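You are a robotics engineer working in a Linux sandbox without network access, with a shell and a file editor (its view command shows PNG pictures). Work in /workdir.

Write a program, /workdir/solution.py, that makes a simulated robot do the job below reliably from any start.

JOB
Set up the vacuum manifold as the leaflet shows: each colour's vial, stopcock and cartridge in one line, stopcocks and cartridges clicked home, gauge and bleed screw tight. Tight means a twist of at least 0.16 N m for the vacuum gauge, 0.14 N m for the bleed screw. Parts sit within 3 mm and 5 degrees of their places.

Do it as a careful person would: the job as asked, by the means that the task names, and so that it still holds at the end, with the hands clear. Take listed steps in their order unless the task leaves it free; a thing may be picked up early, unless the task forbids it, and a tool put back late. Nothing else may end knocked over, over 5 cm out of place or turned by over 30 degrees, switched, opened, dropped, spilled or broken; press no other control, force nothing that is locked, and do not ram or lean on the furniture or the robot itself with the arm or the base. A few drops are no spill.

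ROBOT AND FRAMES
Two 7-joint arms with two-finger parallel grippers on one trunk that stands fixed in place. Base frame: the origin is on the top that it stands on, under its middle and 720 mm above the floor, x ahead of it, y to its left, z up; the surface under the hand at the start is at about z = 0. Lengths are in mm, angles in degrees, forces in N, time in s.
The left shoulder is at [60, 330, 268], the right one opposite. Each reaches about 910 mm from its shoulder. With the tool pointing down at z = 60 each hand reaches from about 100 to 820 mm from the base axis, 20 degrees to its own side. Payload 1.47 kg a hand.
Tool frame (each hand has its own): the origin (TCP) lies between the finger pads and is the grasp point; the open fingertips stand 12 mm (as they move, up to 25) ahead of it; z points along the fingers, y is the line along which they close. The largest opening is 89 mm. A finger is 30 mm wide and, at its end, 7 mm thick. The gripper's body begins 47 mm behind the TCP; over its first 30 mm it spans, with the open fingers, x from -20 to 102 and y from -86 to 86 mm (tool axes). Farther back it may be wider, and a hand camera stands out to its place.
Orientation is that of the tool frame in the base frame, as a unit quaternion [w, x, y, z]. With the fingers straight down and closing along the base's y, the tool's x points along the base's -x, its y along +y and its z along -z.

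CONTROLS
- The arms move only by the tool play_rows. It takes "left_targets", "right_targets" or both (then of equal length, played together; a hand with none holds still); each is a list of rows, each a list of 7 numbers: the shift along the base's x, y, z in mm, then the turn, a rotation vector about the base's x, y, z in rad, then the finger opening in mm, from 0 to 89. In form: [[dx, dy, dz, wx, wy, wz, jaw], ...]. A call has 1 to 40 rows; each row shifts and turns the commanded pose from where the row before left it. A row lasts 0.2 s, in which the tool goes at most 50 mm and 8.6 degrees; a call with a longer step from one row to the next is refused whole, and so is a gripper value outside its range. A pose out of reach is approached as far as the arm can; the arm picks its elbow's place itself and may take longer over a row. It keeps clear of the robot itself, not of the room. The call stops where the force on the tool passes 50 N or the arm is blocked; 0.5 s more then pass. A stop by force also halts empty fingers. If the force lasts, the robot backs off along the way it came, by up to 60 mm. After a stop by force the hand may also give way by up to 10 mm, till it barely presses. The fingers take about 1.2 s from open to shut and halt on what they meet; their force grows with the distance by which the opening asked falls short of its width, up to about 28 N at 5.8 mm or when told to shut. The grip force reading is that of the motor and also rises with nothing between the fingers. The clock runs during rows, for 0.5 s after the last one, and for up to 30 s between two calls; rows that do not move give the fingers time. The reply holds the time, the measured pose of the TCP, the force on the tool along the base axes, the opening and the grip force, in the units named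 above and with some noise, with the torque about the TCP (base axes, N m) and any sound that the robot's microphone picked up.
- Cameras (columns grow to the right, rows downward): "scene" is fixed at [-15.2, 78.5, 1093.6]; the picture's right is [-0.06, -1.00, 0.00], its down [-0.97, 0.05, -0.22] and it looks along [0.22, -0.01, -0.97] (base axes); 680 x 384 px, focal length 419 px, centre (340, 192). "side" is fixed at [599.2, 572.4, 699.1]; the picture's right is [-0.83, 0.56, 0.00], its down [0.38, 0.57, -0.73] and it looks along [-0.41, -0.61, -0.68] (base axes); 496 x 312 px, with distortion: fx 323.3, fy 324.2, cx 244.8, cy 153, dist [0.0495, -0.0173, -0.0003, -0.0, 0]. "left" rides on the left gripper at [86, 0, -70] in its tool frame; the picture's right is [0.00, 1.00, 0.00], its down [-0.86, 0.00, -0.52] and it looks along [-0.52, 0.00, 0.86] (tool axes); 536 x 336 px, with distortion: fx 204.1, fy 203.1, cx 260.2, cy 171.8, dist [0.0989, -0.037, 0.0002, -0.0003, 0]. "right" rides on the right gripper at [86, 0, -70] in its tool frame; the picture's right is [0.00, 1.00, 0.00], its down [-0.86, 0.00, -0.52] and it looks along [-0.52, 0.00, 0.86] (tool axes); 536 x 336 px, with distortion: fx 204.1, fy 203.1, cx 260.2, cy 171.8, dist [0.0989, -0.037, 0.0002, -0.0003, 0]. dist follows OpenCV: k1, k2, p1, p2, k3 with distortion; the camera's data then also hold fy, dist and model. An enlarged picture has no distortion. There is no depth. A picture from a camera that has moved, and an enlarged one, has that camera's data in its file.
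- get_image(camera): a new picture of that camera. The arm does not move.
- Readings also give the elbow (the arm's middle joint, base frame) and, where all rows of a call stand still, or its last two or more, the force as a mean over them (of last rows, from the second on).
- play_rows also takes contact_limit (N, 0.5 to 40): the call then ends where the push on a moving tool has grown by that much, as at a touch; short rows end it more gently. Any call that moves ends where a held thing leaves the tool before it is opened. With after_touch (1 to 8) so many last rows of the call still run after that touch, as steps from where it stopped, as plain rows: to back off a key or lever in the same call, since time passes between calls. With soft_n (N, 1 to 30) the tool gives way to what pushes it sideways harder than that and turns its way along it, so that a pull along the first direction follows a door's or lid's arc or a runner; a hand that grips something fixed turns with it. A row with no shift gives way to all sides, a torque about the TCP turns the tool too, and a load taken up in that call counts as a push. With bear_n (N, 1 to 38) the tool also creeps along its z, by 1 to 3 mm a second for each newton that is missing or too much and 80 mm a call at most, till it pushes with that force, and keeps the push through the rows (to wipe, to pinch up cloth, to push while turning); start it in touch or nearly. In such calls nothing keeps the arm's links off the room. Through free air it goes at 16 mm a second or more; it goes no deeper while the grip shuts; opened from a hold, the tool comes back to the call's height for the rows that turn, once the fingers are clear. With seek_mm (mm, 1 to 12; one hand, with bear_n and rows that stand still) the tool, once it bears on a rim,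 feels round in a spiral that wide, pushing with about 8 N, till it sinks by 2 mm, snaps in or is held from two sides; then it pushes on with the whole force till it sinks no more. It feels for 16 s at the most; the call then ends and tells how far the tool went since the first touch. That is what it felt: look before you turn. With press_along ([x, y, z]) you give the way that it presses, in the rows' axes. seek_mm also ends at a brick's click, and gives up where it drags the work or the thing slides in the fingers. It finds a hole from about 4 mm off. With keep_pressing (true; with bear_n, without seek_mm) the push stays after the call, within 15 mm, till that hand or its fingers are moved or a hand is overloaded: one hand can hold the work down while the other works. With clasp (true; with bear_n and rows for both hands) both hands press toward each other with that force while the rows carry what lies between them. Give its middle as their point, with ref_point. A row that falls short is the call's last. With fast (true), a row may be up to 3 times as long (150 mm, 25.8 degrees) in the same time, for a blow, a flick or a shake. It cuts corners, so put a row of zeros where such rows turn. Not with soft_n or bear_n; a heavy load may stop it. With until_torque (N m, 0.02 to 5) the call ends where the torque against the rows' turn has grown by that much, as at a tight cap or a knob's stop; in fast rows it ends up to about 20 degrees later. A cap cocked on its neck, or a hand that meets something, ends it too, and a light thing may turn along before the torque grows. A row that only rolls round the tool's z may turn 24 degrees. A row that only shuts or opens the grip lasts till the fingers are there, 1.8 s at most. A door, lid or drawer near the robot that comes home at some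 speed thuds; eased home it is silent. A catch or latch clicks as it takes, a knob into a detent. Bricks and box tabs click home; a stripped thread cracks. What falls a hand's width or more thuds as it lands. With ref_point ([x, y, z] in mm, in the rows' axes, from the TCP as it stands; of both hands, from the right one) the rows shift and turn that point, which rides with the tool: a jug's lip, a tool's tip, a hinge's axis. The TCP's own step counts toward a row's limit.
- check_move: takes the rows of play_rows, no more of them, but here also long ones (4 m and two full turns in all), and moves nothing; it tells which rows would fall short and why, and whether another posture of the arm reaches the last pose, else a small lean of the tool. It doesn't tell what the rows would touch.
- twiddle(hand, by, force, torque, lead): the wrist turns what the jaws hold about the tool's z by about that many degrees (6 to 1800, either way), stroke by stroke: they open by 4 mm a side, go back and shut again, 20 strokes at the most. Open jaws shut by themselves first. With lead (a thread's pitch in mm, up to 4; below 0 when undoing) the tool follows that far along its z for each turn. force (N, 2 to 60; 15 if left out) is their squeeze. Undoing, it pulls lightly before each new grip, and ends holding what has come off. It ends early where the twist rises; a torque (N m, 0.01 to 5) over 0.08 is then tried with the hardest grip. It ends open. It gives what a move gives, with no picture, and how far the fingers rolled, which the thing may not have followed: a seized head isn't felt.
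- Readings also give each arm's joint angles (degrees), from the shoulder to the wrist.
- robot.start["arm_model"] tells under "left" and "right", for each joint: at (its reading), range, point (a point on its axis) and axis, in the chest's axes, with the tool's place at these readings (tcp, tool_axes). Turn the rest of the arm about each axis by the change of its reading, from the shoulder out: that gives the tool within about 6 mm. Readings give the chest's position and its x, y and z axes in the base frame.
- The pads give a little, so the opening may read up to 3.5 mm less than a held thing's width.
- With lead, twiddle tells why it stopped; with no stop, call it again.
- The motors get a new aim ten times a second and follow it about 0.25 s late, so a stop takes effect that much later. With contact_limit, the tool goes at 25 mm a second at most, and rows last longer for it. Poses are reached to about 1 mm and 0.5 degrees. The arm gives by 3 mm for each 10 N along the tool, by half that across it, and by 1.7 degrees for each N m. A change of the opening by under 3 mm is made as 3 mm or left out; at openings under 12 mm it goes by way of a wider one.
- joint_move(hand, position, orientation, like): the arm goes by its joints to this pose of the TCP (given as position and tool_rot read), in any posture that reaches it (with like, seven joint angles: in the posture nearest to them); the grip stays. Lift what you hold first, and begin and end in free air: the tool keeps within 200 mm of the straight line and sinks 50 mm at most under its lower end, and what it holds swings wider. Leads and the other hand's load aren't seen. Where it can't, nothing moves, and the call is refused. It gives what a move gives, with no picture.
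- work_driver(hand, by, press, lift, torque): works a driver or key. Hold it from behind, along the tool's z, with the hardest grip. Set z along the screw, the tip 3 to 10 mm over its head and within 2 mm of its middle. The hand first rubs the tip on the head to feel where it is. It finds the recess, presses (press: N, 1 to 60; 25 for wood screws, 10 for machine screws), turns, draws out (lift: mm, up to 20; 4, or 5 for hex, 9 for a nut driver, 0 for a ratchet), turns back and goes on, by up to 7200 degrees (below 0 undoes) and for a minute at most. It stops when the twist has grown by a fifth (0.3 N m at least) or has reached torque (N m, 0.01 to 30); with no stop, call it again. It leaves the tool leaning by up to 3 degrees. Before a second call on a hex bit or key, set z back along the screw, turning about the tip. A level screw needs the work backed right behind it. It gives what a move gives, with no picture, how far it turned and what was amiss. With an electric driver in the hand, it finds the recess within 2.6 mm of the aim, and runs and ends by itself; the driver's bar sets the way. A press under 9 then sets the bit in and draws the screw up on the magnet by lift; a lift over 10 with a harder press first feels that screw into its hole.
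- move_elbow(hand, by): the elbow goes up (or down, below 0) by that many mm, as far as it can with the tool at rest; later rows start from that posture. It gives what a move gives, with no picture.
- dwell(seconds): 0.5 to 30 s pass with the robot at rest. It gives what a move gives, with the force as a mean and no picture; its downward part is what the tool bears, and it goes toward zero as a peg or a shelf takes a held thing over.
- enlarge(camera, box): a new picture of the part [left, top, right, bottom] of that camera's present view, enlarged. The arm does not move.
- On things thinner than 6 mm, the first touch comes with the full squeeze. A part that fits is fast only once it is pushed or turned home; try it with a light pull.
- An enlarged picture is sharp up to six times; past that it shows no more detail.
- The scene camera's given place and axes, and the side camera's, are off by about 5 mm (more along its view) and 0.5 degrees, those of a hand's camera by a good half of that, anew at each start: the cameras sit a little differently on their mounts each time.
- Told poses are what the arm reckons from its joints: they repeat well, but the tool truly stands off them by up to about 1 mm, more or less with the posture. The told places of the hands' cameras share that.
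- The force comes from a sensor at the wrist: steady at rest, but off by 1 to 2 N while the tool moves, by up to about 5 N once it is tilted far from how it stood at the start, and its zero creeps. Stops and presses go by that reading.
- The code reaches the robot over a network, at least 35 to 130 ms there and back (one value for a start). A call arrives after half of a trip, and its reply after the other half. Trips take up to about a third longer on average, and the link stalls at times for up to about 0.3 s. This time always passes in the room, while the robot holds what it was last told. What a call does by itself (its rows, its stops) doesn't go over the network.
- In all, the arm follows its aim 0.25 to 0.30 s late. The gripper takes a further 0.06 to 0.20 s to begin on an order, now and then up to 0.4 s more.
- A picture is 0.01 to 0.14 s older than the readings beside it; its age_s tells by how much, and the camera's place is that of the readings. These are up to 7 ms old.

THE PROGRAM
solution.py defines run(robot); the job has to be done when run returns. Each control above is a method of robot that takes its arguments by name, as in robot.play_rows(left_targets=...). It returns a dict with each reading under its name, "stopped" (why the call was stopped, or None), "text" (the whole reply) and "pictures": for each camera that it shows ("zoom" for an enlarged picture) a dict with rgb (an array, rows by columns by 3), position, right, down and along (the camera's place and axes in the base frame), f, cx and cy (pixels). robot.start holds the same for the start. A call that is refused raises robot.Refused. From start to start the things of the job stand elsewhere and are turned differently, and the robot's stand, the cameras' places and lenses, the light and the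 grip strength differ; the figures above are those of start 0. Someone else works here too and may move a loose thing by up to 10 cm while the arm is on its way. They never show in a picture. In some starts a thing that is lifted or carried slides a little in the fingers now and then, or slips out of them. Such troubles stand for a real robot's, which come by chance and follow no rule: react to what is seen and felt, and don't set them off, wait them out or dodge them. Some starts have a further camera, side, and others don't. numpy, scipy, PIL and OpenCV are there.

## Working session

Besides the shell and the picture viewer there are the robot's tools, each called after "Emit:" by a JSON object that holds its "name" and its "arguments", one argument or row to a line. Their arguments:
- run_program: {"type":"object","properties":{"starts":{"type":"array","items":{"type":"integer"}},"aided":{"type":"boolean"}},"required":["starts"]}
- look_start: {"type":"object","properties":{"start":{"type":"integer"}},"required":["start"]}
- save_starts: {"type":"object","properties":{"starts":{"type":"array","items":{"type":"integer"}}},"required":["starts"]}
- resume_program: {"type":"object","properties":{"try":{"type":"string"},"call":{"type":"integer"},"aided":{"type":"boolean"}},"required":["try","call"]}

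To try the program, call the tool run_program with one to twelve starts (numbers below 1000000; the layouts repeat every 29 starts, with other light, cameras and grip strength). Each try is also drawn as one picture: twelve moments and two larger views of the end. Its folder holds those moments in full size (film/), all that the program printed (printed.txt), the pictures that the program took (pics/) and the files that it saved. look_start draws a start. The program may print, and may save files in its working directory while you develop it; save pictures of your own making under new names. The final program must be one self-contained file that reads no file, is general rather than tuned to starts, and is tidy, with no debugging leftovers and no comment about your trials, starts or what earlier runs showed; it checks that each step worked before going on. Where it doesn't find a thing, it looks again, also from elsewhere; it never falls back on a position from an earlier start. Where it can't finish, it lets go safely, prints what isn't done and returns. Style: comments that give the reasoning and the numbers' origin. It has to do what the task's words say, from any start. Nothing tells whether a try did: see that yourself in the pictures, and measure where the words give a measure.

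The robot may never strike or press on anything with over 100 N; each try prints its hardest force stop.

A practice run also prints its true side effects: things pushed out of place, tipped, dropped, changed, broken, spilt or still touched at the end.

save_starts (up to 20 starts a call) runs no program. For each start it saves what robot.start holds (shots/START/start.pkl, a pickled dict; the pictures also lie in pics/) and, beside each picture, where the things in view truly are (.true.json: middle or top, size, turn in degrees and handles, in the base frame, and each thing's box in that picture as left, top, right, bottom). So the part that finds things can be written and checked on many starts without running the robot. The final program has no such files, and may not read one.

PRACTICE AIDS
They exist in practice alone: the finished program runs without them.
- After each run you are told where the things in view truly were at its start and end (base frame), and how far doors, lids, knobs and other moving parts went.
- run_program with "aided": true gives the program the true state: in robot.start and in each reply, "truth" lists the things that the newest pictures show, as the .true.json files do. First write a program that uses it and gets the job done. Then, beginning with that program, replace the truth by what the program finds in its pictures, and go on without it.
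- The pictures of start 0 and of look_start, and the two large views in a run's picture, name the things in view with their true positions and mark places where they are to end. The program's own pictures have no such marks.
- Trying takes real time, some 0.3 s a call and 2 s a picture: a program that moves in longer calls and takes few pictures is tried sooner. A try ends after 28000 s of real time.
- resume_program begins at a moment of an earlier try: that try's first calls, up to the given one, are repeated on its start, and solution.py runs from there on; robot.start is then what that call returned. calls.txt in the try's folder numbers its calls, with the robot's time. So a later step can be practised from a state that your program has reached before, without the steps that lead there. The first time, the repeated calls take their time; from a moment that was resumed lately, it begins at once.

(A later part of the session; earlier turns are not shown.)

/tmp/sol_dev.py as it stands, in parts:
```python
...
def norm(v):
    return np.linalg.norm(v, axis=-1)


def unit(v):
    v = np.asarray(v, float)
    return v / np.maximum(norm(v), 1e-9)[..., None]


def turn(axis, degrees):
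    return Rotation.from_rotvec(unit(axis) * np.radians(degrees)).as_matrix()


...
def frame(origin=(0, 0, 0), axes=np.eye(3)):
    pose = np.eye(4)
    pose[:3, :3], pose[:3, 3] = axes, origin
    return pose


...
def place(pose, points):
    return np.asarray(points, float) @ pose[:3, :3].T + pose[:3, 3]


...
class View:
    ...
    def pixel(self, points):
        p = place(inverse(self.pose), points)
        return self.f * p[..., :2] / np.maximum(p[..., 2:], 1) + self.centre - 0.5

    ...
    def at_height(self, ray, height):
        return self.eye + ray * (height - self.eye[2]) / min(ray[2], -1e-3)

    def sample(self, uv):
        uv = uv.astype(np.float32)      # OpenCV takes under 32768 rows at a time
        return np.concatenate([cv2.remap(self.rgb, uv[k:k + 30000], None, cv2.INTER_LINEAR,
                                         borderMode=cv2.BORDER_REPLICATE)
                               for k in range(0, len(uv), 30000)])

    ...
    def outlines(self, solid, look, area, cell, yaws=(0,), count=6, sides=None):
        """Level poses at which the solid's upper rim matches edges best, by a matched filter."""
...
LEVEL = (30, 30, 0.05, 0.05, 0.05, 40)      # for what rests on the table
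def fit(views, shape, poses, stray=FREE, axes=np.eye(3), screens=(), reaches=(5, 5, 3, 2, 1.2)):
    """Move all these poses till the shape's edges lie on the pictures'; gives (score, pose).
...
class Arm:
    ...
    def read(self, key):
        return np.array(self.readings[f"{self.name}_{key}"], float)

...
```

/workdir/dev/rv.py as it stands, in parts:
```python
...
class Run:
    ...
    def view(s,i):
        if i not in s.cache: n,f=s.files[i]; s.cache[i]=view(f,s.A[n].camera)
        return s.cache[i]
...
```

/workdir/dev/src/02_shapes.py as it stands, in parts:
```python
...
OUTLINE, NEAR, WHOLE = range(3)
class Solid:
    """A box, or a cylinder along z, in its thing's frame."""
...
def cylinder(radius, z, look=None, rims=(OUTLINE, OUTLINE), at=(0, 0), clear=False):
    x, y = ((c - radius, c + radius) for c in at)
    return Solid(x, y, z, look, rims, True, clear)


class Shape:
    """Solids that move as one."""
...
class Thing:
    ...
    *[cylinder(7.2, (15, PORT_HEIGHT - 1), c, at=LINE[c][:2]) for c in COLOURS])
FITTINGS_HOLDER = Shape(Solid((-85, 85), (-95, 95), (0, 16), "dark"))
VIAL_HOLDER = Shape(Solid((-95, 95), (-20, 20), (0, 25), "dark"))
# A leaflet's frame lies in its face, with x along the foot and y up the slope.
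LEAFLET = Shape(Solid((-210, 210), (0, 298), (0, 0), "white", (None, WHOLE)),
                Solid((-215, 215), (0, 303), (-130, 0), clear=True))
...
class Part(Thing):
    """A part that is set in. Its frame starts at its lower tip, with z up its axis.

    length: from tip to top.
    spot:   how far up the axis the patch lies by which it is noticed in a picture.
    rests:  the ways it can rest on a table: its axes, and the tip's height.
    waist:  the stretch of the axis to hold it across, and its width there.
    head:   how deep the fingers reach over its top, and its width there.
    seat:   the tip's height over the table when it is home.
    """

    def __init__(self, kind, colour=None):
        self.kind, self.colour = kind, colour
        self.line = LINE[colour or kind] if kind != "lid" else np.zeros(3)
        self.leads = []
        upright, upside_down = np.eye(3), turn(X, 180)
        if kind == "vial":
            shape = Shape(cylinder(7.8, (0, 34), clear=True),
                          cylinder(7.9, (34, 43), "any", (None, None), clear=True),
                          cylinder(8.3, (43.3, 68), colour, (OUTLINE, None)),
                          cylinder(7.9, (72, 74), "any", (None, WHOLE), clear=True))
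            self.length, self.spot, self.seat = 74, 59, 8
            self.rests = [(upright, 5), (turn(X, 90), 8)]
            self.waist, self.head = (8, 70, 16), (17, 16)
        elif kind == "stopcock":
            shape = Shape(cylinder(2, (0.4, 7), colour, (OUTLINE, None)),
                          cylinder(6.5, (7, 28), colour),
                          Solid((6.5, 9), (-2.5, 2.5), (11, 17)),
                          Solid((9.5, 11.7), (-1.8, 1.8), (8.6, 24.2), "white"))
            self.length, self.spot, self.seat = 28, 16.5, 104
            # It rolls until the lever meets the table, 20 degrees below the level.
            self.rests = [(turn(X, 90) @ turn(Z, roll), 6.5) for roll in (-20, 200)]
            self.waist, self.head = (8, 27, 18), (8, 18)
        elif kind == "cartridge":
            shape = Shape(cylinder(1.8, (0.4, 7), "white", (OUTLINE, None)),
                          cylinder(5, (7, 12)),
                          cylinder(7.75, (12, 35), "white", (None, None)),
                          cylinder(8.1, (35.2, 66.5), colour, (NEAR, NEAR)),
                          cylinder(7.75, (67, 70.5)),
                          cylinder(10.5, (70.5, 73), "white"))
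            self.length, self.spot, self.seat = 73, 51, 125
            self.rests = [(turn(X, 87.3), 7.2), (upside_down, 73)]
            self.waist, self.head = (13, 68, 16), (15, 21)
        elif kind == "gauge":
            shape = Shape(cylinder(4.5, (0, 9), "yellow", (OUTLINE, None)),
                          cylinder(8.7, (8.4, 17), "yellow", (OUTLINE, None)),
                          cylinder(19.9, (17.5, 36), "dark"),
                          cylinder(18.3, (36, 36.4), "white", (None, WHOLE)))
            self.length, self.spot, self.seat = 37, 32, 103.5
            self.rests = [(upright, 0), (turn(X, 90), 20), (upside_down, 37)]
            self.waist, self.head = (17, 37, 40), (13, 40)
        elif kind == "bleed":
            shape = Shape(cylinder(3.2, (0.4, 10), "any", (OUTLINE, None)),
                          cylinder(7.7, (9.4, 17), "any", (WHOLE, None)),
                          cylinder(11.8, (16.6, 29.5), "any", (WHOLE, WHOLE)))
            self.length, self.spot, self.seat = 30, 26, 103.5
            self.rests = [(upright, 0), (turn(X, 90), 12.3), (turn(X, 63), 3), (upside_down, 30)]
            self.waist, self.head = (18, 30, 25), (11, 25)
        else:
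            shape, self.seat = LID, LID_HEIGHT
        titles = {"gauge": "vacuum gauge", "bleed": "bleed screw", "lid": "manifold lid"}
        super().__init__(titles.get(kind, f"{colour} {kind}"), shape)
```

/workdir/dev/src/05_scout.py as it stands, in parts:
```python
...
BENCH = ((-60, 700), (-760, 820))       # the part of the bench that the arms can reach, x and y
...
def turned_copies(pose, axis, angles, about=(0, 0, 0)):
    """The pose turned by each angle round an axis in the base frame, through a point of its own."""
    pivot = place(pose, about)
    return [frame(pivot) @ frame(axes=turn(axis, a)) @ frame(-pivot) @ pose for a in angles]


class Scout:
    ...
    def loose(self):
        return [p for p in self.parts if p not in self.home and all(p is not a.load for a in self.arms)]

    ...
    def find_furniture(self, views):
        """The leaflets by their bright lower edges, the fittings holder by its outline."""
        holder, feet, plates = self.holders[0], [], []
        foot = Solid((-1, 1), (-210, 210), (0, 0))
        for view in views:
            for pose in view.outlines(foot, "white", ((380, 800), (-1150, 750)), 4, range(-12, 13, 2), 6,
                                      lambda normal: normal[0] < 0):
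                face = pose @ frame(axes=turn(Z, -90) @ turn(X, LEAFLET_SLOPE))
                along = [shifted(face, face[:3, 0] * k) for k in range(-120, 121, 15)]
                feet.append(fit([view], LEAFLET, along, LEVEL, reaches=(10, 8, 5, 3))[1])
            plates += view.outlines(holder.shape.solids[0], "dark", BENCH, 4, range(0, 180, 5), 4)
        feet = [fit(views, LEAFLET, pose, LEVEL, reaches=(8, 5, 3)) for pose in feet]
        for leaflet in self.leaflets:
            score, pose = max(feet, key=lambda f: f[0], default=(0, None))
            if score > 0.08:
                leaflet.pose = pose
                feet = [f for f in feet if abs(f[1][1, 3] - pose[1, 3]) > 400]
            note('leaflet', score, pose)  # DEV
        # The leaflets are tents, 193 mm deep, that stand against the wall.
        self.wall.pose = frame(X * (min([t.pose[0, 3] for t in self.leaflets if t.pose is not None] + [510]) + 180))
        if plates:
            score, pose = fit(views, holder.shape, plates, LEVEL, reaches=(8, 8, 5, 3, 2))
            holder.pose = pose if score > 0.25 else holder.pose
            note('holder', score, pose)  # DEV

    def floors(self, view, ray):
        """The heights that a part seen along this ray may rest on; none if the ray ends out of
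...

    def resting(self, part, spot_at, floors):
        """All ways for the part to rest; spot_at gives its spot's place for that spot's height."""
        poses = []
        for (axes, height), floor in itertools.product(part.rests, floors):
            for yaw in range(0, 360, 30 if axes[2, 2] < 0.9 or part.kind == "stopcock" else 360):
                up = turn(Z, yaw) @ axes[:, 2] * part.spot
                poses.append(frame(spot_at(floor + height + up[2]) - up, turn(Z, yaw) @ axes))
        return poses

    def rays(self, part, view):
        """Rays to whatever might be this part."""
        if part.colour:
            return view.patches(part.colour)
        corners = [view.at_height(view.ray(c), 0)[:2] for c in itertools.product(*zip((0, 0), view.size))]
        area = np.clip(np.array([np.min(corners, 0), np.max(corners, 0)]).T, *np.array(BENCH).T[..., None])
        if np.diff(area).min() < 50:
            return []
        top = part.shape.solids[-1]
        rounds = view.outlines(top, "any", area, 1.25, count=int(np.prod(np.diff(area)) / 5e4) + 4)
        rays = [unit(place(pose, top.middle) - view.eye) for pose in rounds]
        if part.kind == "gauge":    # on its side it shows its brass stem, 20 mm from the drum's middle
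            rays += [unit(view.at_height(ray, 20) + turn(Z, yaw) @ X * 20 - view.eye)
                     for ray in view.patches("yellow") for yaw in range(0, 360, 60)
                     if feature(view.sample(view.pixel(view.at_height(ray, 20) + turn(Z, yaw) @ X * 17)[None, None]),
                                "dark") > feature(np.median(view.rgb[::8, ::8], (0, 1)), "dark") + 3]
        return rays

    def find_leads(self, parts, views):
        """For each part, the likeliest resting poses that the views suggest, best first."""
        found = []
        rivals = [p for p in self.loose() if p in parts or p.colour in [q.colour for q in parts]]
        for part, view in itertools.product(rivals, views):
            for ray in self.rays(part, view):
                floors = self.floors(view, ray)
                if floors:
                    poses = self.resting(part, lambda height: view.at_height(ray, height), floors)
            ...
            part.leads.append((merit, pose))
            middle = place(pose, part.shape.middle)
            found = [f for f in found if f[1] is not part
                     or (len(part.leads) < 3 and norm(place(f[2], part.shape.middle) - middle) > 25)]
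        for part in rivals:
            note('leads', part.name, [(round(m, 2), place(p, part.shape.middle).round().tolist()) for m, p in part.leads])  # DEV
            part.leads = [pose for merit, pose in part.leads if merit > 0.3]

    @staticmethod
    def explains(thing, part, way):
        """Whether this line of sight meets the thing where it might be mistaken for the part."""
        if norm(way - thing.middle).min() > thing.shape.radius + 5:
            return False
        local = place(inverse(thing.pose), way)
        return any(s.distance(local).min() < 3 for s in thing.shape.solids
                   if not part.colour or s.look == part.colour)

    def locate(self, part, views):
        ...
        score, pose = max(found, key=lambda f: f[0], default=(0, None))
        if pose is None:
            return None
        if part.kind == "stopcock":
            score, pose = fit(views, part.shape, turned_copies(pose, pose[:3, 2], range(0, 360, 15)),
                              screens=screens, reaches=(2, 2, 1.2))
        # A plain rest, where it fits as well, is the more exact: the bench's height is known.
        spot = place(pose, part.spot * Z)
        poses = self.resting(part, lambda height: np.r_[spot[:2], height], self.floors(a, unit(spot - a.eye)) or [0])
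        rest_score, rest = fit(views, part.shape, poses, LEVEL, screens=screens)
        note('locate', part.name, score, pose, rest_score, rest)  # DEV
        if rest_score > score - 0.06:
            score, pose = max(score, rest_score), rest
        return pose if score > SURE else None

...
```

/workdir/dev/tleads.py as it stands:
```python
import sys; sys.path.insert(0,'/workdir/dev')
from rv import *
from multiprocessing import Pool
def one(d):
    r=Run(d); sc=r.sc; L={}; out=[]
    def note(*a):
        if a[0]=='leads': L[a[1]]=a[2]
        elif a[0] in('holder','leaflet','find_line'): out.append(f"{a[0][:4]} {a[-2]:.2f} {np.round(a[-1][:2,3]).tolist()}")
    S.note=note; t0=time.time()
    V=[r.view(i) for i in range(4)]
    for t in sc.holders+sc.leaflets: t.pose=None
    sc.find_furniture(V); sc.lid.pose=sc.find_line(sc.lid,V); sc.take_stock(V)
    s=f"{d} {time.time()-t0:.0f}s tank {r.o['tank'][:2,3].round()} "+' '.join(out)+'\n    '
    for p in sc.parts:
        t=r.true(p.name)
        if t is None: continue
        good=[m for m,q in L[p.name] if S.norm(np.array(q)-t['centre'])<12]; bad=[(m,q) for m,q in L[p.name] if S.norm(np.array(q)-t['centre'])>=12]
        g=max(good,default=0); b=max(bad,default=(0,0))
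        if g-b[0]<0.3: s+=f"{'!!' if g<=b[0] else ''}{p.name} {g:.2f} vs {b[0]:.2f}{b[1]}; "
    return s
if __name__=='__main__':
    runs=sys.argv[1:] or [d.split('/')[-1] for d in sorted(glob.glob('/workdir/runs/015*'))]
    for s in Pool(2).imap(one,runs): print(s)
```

View /workdir/view/a.png

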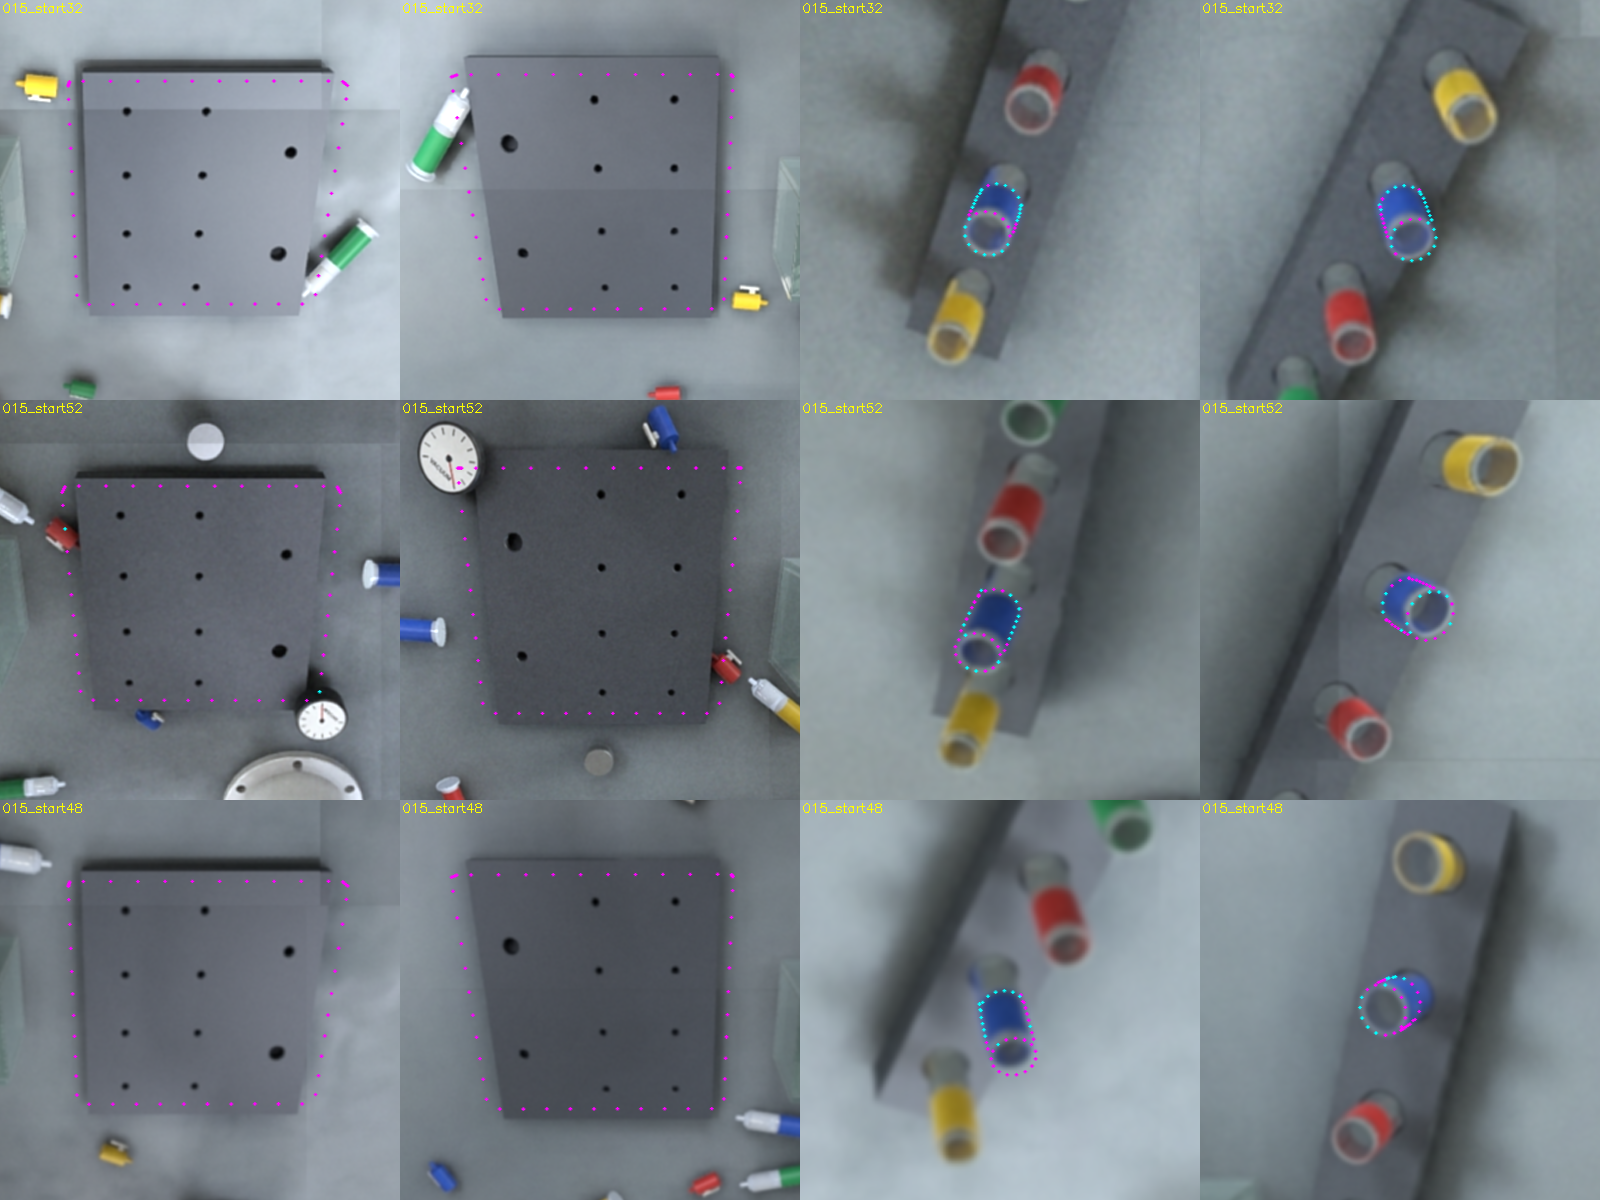

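```bash
cd /workdir && python - <<'E'
import sys; sys.path.insert(0,'dev')
from rv import *
for d,hy in (('015_start32',(320,-295)),('015_start48',(320,-295))):
  r=Run(d)
  for i in (1,3):
    v=r.view(i); x=np.arange(-100,100,.5); G=np.stack([*np.meshgrid(x+hy[0],x+hy[1],indexing='ij'),np.full((400,400),16)],-1)
    g=v.sample(v.pixel(G))[...,1]; m=(g<0.55*cv2.medianBlur(g.astype(np.uint8),41)).astype(np.uint8)
    n,_,st,c=cv2.connectedComponentsWithStats(m)
    print([(round(cc[1]/2-100,1),round(cc[0]/2-100,1),round(np.sqrt(s[4]/np.pi)/2,1)) for s,cc in zip(st[1:],c[1:]) if 20<s[4]<600])
E
```

```text
[(np.float64(-69.5), np.float64(0.6), np.float64(2.6)), (np.float64(-69.3), np.float64(55.5), np.float64(2.7)), (np.float64(-51.0), np.float64(-87.8), np.float64(5.0)), (np.float64(-40.7), np.float64(-61.5), np.float64(5.7)), (np.float64(-23.5), np.float64(0.6), np.float64(2.8)), (np.float64(-23.4), np.float64(55.4), np.float64(2.7)), (np.float64(22.5), np.float64(0.5), np.float64(2.7)), (np.float64(22.6), np.float64(55.5), np.float64(2.6)), (np.float64(39.2), np.float64(-61.5), np.float64(4.1)), (np.float64(68.1), np.float64(0.4), np.float64(2.6)), (np.float64(68.3), np.float64(55.1), np.float64(2.6)), (np.float64(95.9), np.float64(-75.5), np.float64(3.1))]
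[(np.float64(-70.9), np.float64(0.7), np.float64(2.7)), (np.float64(-71.1), np.float64(55.4), np.float64(2.6)), (np.float64(-56.8), np.float64(-87.4), np.float64(4.0)), (np.float64(-42.3), np.float64(-61.8), np.float64(5.4)), (np.float64(-25.2), np.float64(0.5), np.float64(2.7)), (np.float64(-25.2), np.float64(55.3), np.float64(2.6)), (np.float64(21.0), np.float64(0.5), np.float64(2.4)), (np.float64(21.1), np.float64(55.2), np.float64(2.4)), (np.float64(38.0), np.float64(-61.1), np.float64(3.6)), (np.float64(66.7), np.float64(0.4), np.float64(2.4)), (np.float64(66.5), np.float64(55.5), np.float64(2.4))]
[(np.float64(-68.7), np.float64(1.7), np.float64(2.1)), (np.float64(-68.7), np.float64(56.4), np.float64(2.2)), (np.float64(-39.9), np.float64(-60.3), np.float64(5.4)), (np.float64(-22.9), np.float64(1.7), np.float64(2.2)), (np.float64(-22.9), np.float64(56.5), np.float64(2.3)), (np.float64(23.0), np.float64(1.5), np.float64(2.3)), (np.float64(23.0), np.float64(56.4), np.float64(2.3)), (np.float64(39.9), np.float64(-60.1), np.float64(3.5)), (np.float64(68.9), np.float64(1.5), np.float64(2.5)), (np.float64(69.0), np.float64(56.2), np.float64(2.4)), (np.float64(97.0), np.float64(-73.7), np.float64(2.8)), (np.float64(97.0), np.float64(81.5), np.float64(1.4))]
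[(np.float64(-69.5), np.float64(1.5), np.float64(2.3)), (np.float64(-69.7), np.float64(56.2), np.float64(2.3)), (np.float64(-40.8), np.float64(-60.7), np.float64(5.2)), (np.float64(-23.7), np.float64(1.2), np.float64(2.1)), (np.float64(-24.0), np.float64(56.0), np.float64(2.3)), (np.float64(21.8), np.float64(1.4), np.float64(2.0)), (np.float64(21.9), np.float64(56.0), np.float64(2.0)), (np.float64(38.8), np.float64(-60.4), np.float64(3.1)), (np.float64(67.8), np.float64(1.4), np.float64(1.7)), (np.float64(67.8), np.float64(56.1), np.float64(1.6))]
```

```bash
cd /workdir && python - <<'E'
def rep(a,b):
    global s
    assert a in s,a
    s=s.replace(a,b)
p='dev/src/02_shapes.py'; s=open(p).read()
rep('FITTINGS_HOLDER = Shape(Solid((-85, 85), (-95, 95), (0, 16), "dark"))',
'''FITTINGS_HOLDER = Shape(
    Solid((-95, 95), (-85, 85), (0, 16), "dark"),
    *[cylinder(r, (16, 16), "dark", (None, WHOLE), (x, y)) for x, y, r in
      [(-40, -62, 5.4), (40, -62, 3.8)] + [(x, y, 2.6) for x in (-69, -23, 23, 69) for y in (0, 55)]])''')
rep("cylinder(8.3, (43.3, 68), colour, (OUTLINE, None))","cylinder(8.3, (43.2, 68), colour, (OUTLINE, NEAR))")
rep("self.rests = [(turn(X, 90) @ turn(Z, roll), 6.5) for roll in (-20, 200)]","self.rests = [(turn(X, 90) @ turn(Z, roll), 6.5) for roll in (-20, 200)] + [(upright, -7)]")
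rep("self.rests = [(turn(X, 87.3), 7.2), (upside_down, 73)]","self.rests = [(turn(X, 87.3), 7.2), (upside_down, 73), (upright, -8)]")
rep("self.rests = [(upright, 0), (turn(X, 90), 20), (upside_down, 37)]","self.rests = [(upright, 0), (turn(X, 90), 20), (upside_down, 37), (upright, -8)]")
rep("self.rests = [(upright, 0), (turn(X, 90), 12.3), (turn(X, 63), 3), (upside_down, 30)]","self.rests = [(upright, 0), (turn(X, 90), 12), (turn(X, 63), 3), (upside_down, 30), (upright, -8)]")
rep("rests:  the ways it can rest on a table: its axes, and the tip's height.","rests:  the ways it can rest: its axes, and the tip's height (below 0 where it is in a hole).")
open(p,'w').write(s)
p='dev/src/05_scout.py'; s=open(p).read()
rep('''            plates += view.outlines(holder.shape.solids[0], "dark", BENCH, 4, range(0, 180, 5), 4)
''','''            for pose in view.outlines(holder.shape.solids[0], "dark", BENCH, 4, range(0, 180, 5), 4):
                plates += turned_copies(pose, Z, (0, 90, 180, 270))
''')
old=s[s.index("    def resting"):s.index("    def rays")]
new='''    def resting(self, part, spot_at, floors):
        """For each way to rest, the poses to try; spot_at gives the spot's place for its height."""
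        for (axes, height), floor in itertools.product(part.rests, floors):
            if floor + height >= 0:
                spot = floor + height + axes[2, 2] * part.spot
                if abs(axes[2, 2]) < 0.9 or part.kind == "stopcock":
                    yield [frame(spot_at(spot) - part.spot * a[:, 2], a)
                           for a in (turn(Z, yaw) @ axes for yaw in range(0, 360, 30))]
                else:       # seen from above, a patch's middle tells its height only roughly
                    yield [frame([*spot_at(spot + k)[:2], floor + height], axes) for k in (-9, -3, 3, 9)]

'''
s=s.replace(old,new)
old=s[s.index("    def find_leads"):s.index("    @staticmethod")]
new='''    def sightings(self, part, views):
        """Where the part may rest, best first: a merit, the pose, and the line of sight to it."""
        found = []
        for k, view in enumerate(views):
            for ray in self.rays(part, view):
                for poses in self.resting(part, lambda height: view.at_height(ray, height), self.floors(view, ray)):
                    score, pose = fit([view], part.shape, poses, LEVEL, reaches=(6, 5, 3, 1.5))
                    found.append((score, pose, k))
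        rated = []
        for score, pose, k in found:
            # Only the right way to rest puts the part in the same place in another view too.
            support = max([s for s, other, j in found if j != k and norm(other[:3, 3] - pose[:3, 3]) < 7] + [0])
            spot = place(pose, part.spot * Z)
            rated.append((score + 0.5 * support, pose,
                          spot + np.arange(-60, 200, 3.0)[:, None] * unit(views[k].eye - spot)))
        best = []
        for sighting in sorted(rated, key=lambda r: -r[0]):
            if len(best) < 8 and all(norm(place(sighting[1] - b[1], part.shape.middle)) > 20 for b in best):
                best.append(sighting)
        return best

    def find_leads(self, parts, views):
        """Give each part the likeliest resting poses that the views suggest, best first.

        A patch in a picture is one thing only, so parts that look alike are sought together, and
        the part with the clearest lead claims its patch first.
        """
        rivals = {p: self.sightings(p, views) for p in self.loose() if p.colour in [q.colour for q in parts]}
        taken = [t for t in (self.tank, self.lid, *self.home) if t.pose is not None]
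        while rivals:
            ranked = {part: sorted([(merit - 0.5 * any(self.explains(t, part, way) for t in taken), pose)
                                    for merit, pose, way in seen] + [(0, None)] * 2, key=lambda r: -r[0])
                      for part, seen in rivals.items()}
            part = max(ranked, key=lambda p: 2 * ranked[p][0][0] - ranked[p][1][0])
            part.leads = [pose for merit, pose in ranked[part][:3] if merit > 0.3]
            taken += [Thing(part.name, part.shape, pose) for pose in part.leads[:1]]
            note('leads', part.name, [(round(float(m), 2), place(p, part.shape.middle).round().tolist()) for m, p in ranked[part][:3] if p is not None])  # DEV
            del rivals[part]

'''
s=s.replace(old,new)
rep('''        poses = self.resting(part, lambda height: np.r_[spot[:2], height], self.floors(a, unit(spot - a.eye)) or [0])
        rest_score, rest = fit(views, part.shape, poses, LEVEL, screens=screens)
''','''        poses = self.resting(part, lambda height: np.r_[spot[:2], height], self.floors(a, unit(spot - a.eye)) or [0])
        rest_score, rest = fit(views, part.shape, sum(poses, []), LEVEL, screens=screens)
''')
open(p,'w').write(s)
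E
OMP_NUM_THREADS=1 python dev/tleads.py
```

```text
015_start32 24s tank [329. -40.] leaf 0.44 [512.0, -40.0] leaf 0.23 [511.0, -796.0] hold 0.54 [319.0, -294.0] find 0.92 [345.0, 169.0]
    red vial 1.09 vs 0.95[400.0, 331.0, 8.0]; yellow vial 1.09 vs 0.81[334.0, 368.0, 8.0]; 
015_start41 23s tank [280. -90.] leaf 0.44 [462.0, -90.0] leaf 0.18 [464.0, -846.0] hold 0.59 [270.0, -345.0] find 0.90 [263.0, 130.0]
    green vial 1.13 vs 0.90[383.0, 349.0, 8.0]; 
015_start44 18s tank [330. 310.] leaf 0.38 [513.0, 309.0] leaf 0.34 [515.0, -450.0] hold 0.54 [320.0, 54.0] find 0.83 [134.0, 592.0]
    red vial 1.02 vs 0.75[455.0, 688.0, 8.0]; yellow vial 0.96 vs 0.75[334.0, 727.0, 8.0]; blue vial 0.91 vs 0.71[408.0, 707.0, 8.0]; bleed screw 1.27 vs 1.05[275.0, -251.0, 15.0]; 
015_start46 23s tank [331. 210.] leaf 0.37 [514.0, 209.0] leaf 0.30 [514.0, -549.0] hold 0.57 [321.0, -45.0] find 0.88 [228.0, 438.0]
    bleed screw 1.11 vs 0.92[283.0, -353.0, 15.0]; 
015_start48 22s tank [330. -40.] leaf 0.45 [513.0, -39.0] leaf 0.18 [513.0, -795.0] hold 0.56 [320.0, -293.0] find 0.88 [444.0, 105.0]
    red vial 0.95 vs 0.80[241.0, 177.0, 8.0]; yellow vial 0.88 vs 0.61[174.0, 211.0, 8.0]; blue vial 0.99 vs 0.76[193.0, 195.0, 8.0]; 
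015_start51 21s tank [330. 110.] leaf 0.37 [514.0, 109.0] leaf 0.22 [513.0, -650.0] hold 0.45 [320.0, -145.0] find 0.90 [369.0, 301.0]
    green vial 0.81 vs 0.54[473.0, -66.0, 8.0]; blue vial 0.86 vs 0.56[476.0, 69.0, 8.0]; 
015_start52 20s tank [280.  10.] leaf 0.46 [462.0, 11.0] leaf 0.17 [464.0, -745.0] hold 0.49 [271.0, -244.0] find 0.92 [319.0, 227.0]
    blue vial 0.98 vs 0.72[226.0, 430.0, 8.0]; yellow stopcock 0.79 vs 0.57[227.0, -554.0, 6.0]; 
015_start55 23s tank [330. 209.] leaf 0.43 [513.0, 208.0] leaf 0.27 [512.0, -551.0] hold 0.67 [319.0, -46.0] find 0.86 [264.0, 398.0]
    red vial 0.95 vs 0.66[144.0, 6.0, 8.0]; yellow vial 0.89 vs 0.77[228.0, 606.0, 8.0]; blue vial 0.87 vs 0.75[279.0, 599.0, 8.0]; 
015_start56 25s tank [329.  61.] leaf 0.46 [503.0, 38.0] leaf 0.20 [512.0, -696.0] hold 0.56 [319.0, -194.0] find 0.84 [146.0, 165.0]
    red vial 0.98 vs 0.72[458.0, -213.0, 8.0]; green vial 0.92 vs 0.70[505.0, 417.0, 8.0]; vacuum gauge 0.65 vs 0.40[71.0, 552.0, 19.0]; 
015_start57 24s tank [330. 110.] leaf 0.35 [483.0, 143.0] leaf 0.19 [514.0, -648.0] hold 0.55 [320.0, -145.0] find 0.91 [329.0, 329.0]
    green vial 0.86 vs 0.56[210.0, 56.0, 8.0]; blue vial 0.89 vs 0.71[107.0, 15.0, 8.0]; 
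```

```bash
cd /workdir && ls && wc -l dev/src/*.py
```

```text
dev
pics
runs
shots
solution.py
start0
view
   75 dev/src/01_base.py
  218 dev/src/02_shapes.py
  201 dev/src/03_vision.py
  384 dev/src/04_robot.py
  414 dev/src/05_scout.py
   20 dev/src/09_dev.py
 1312 total
```

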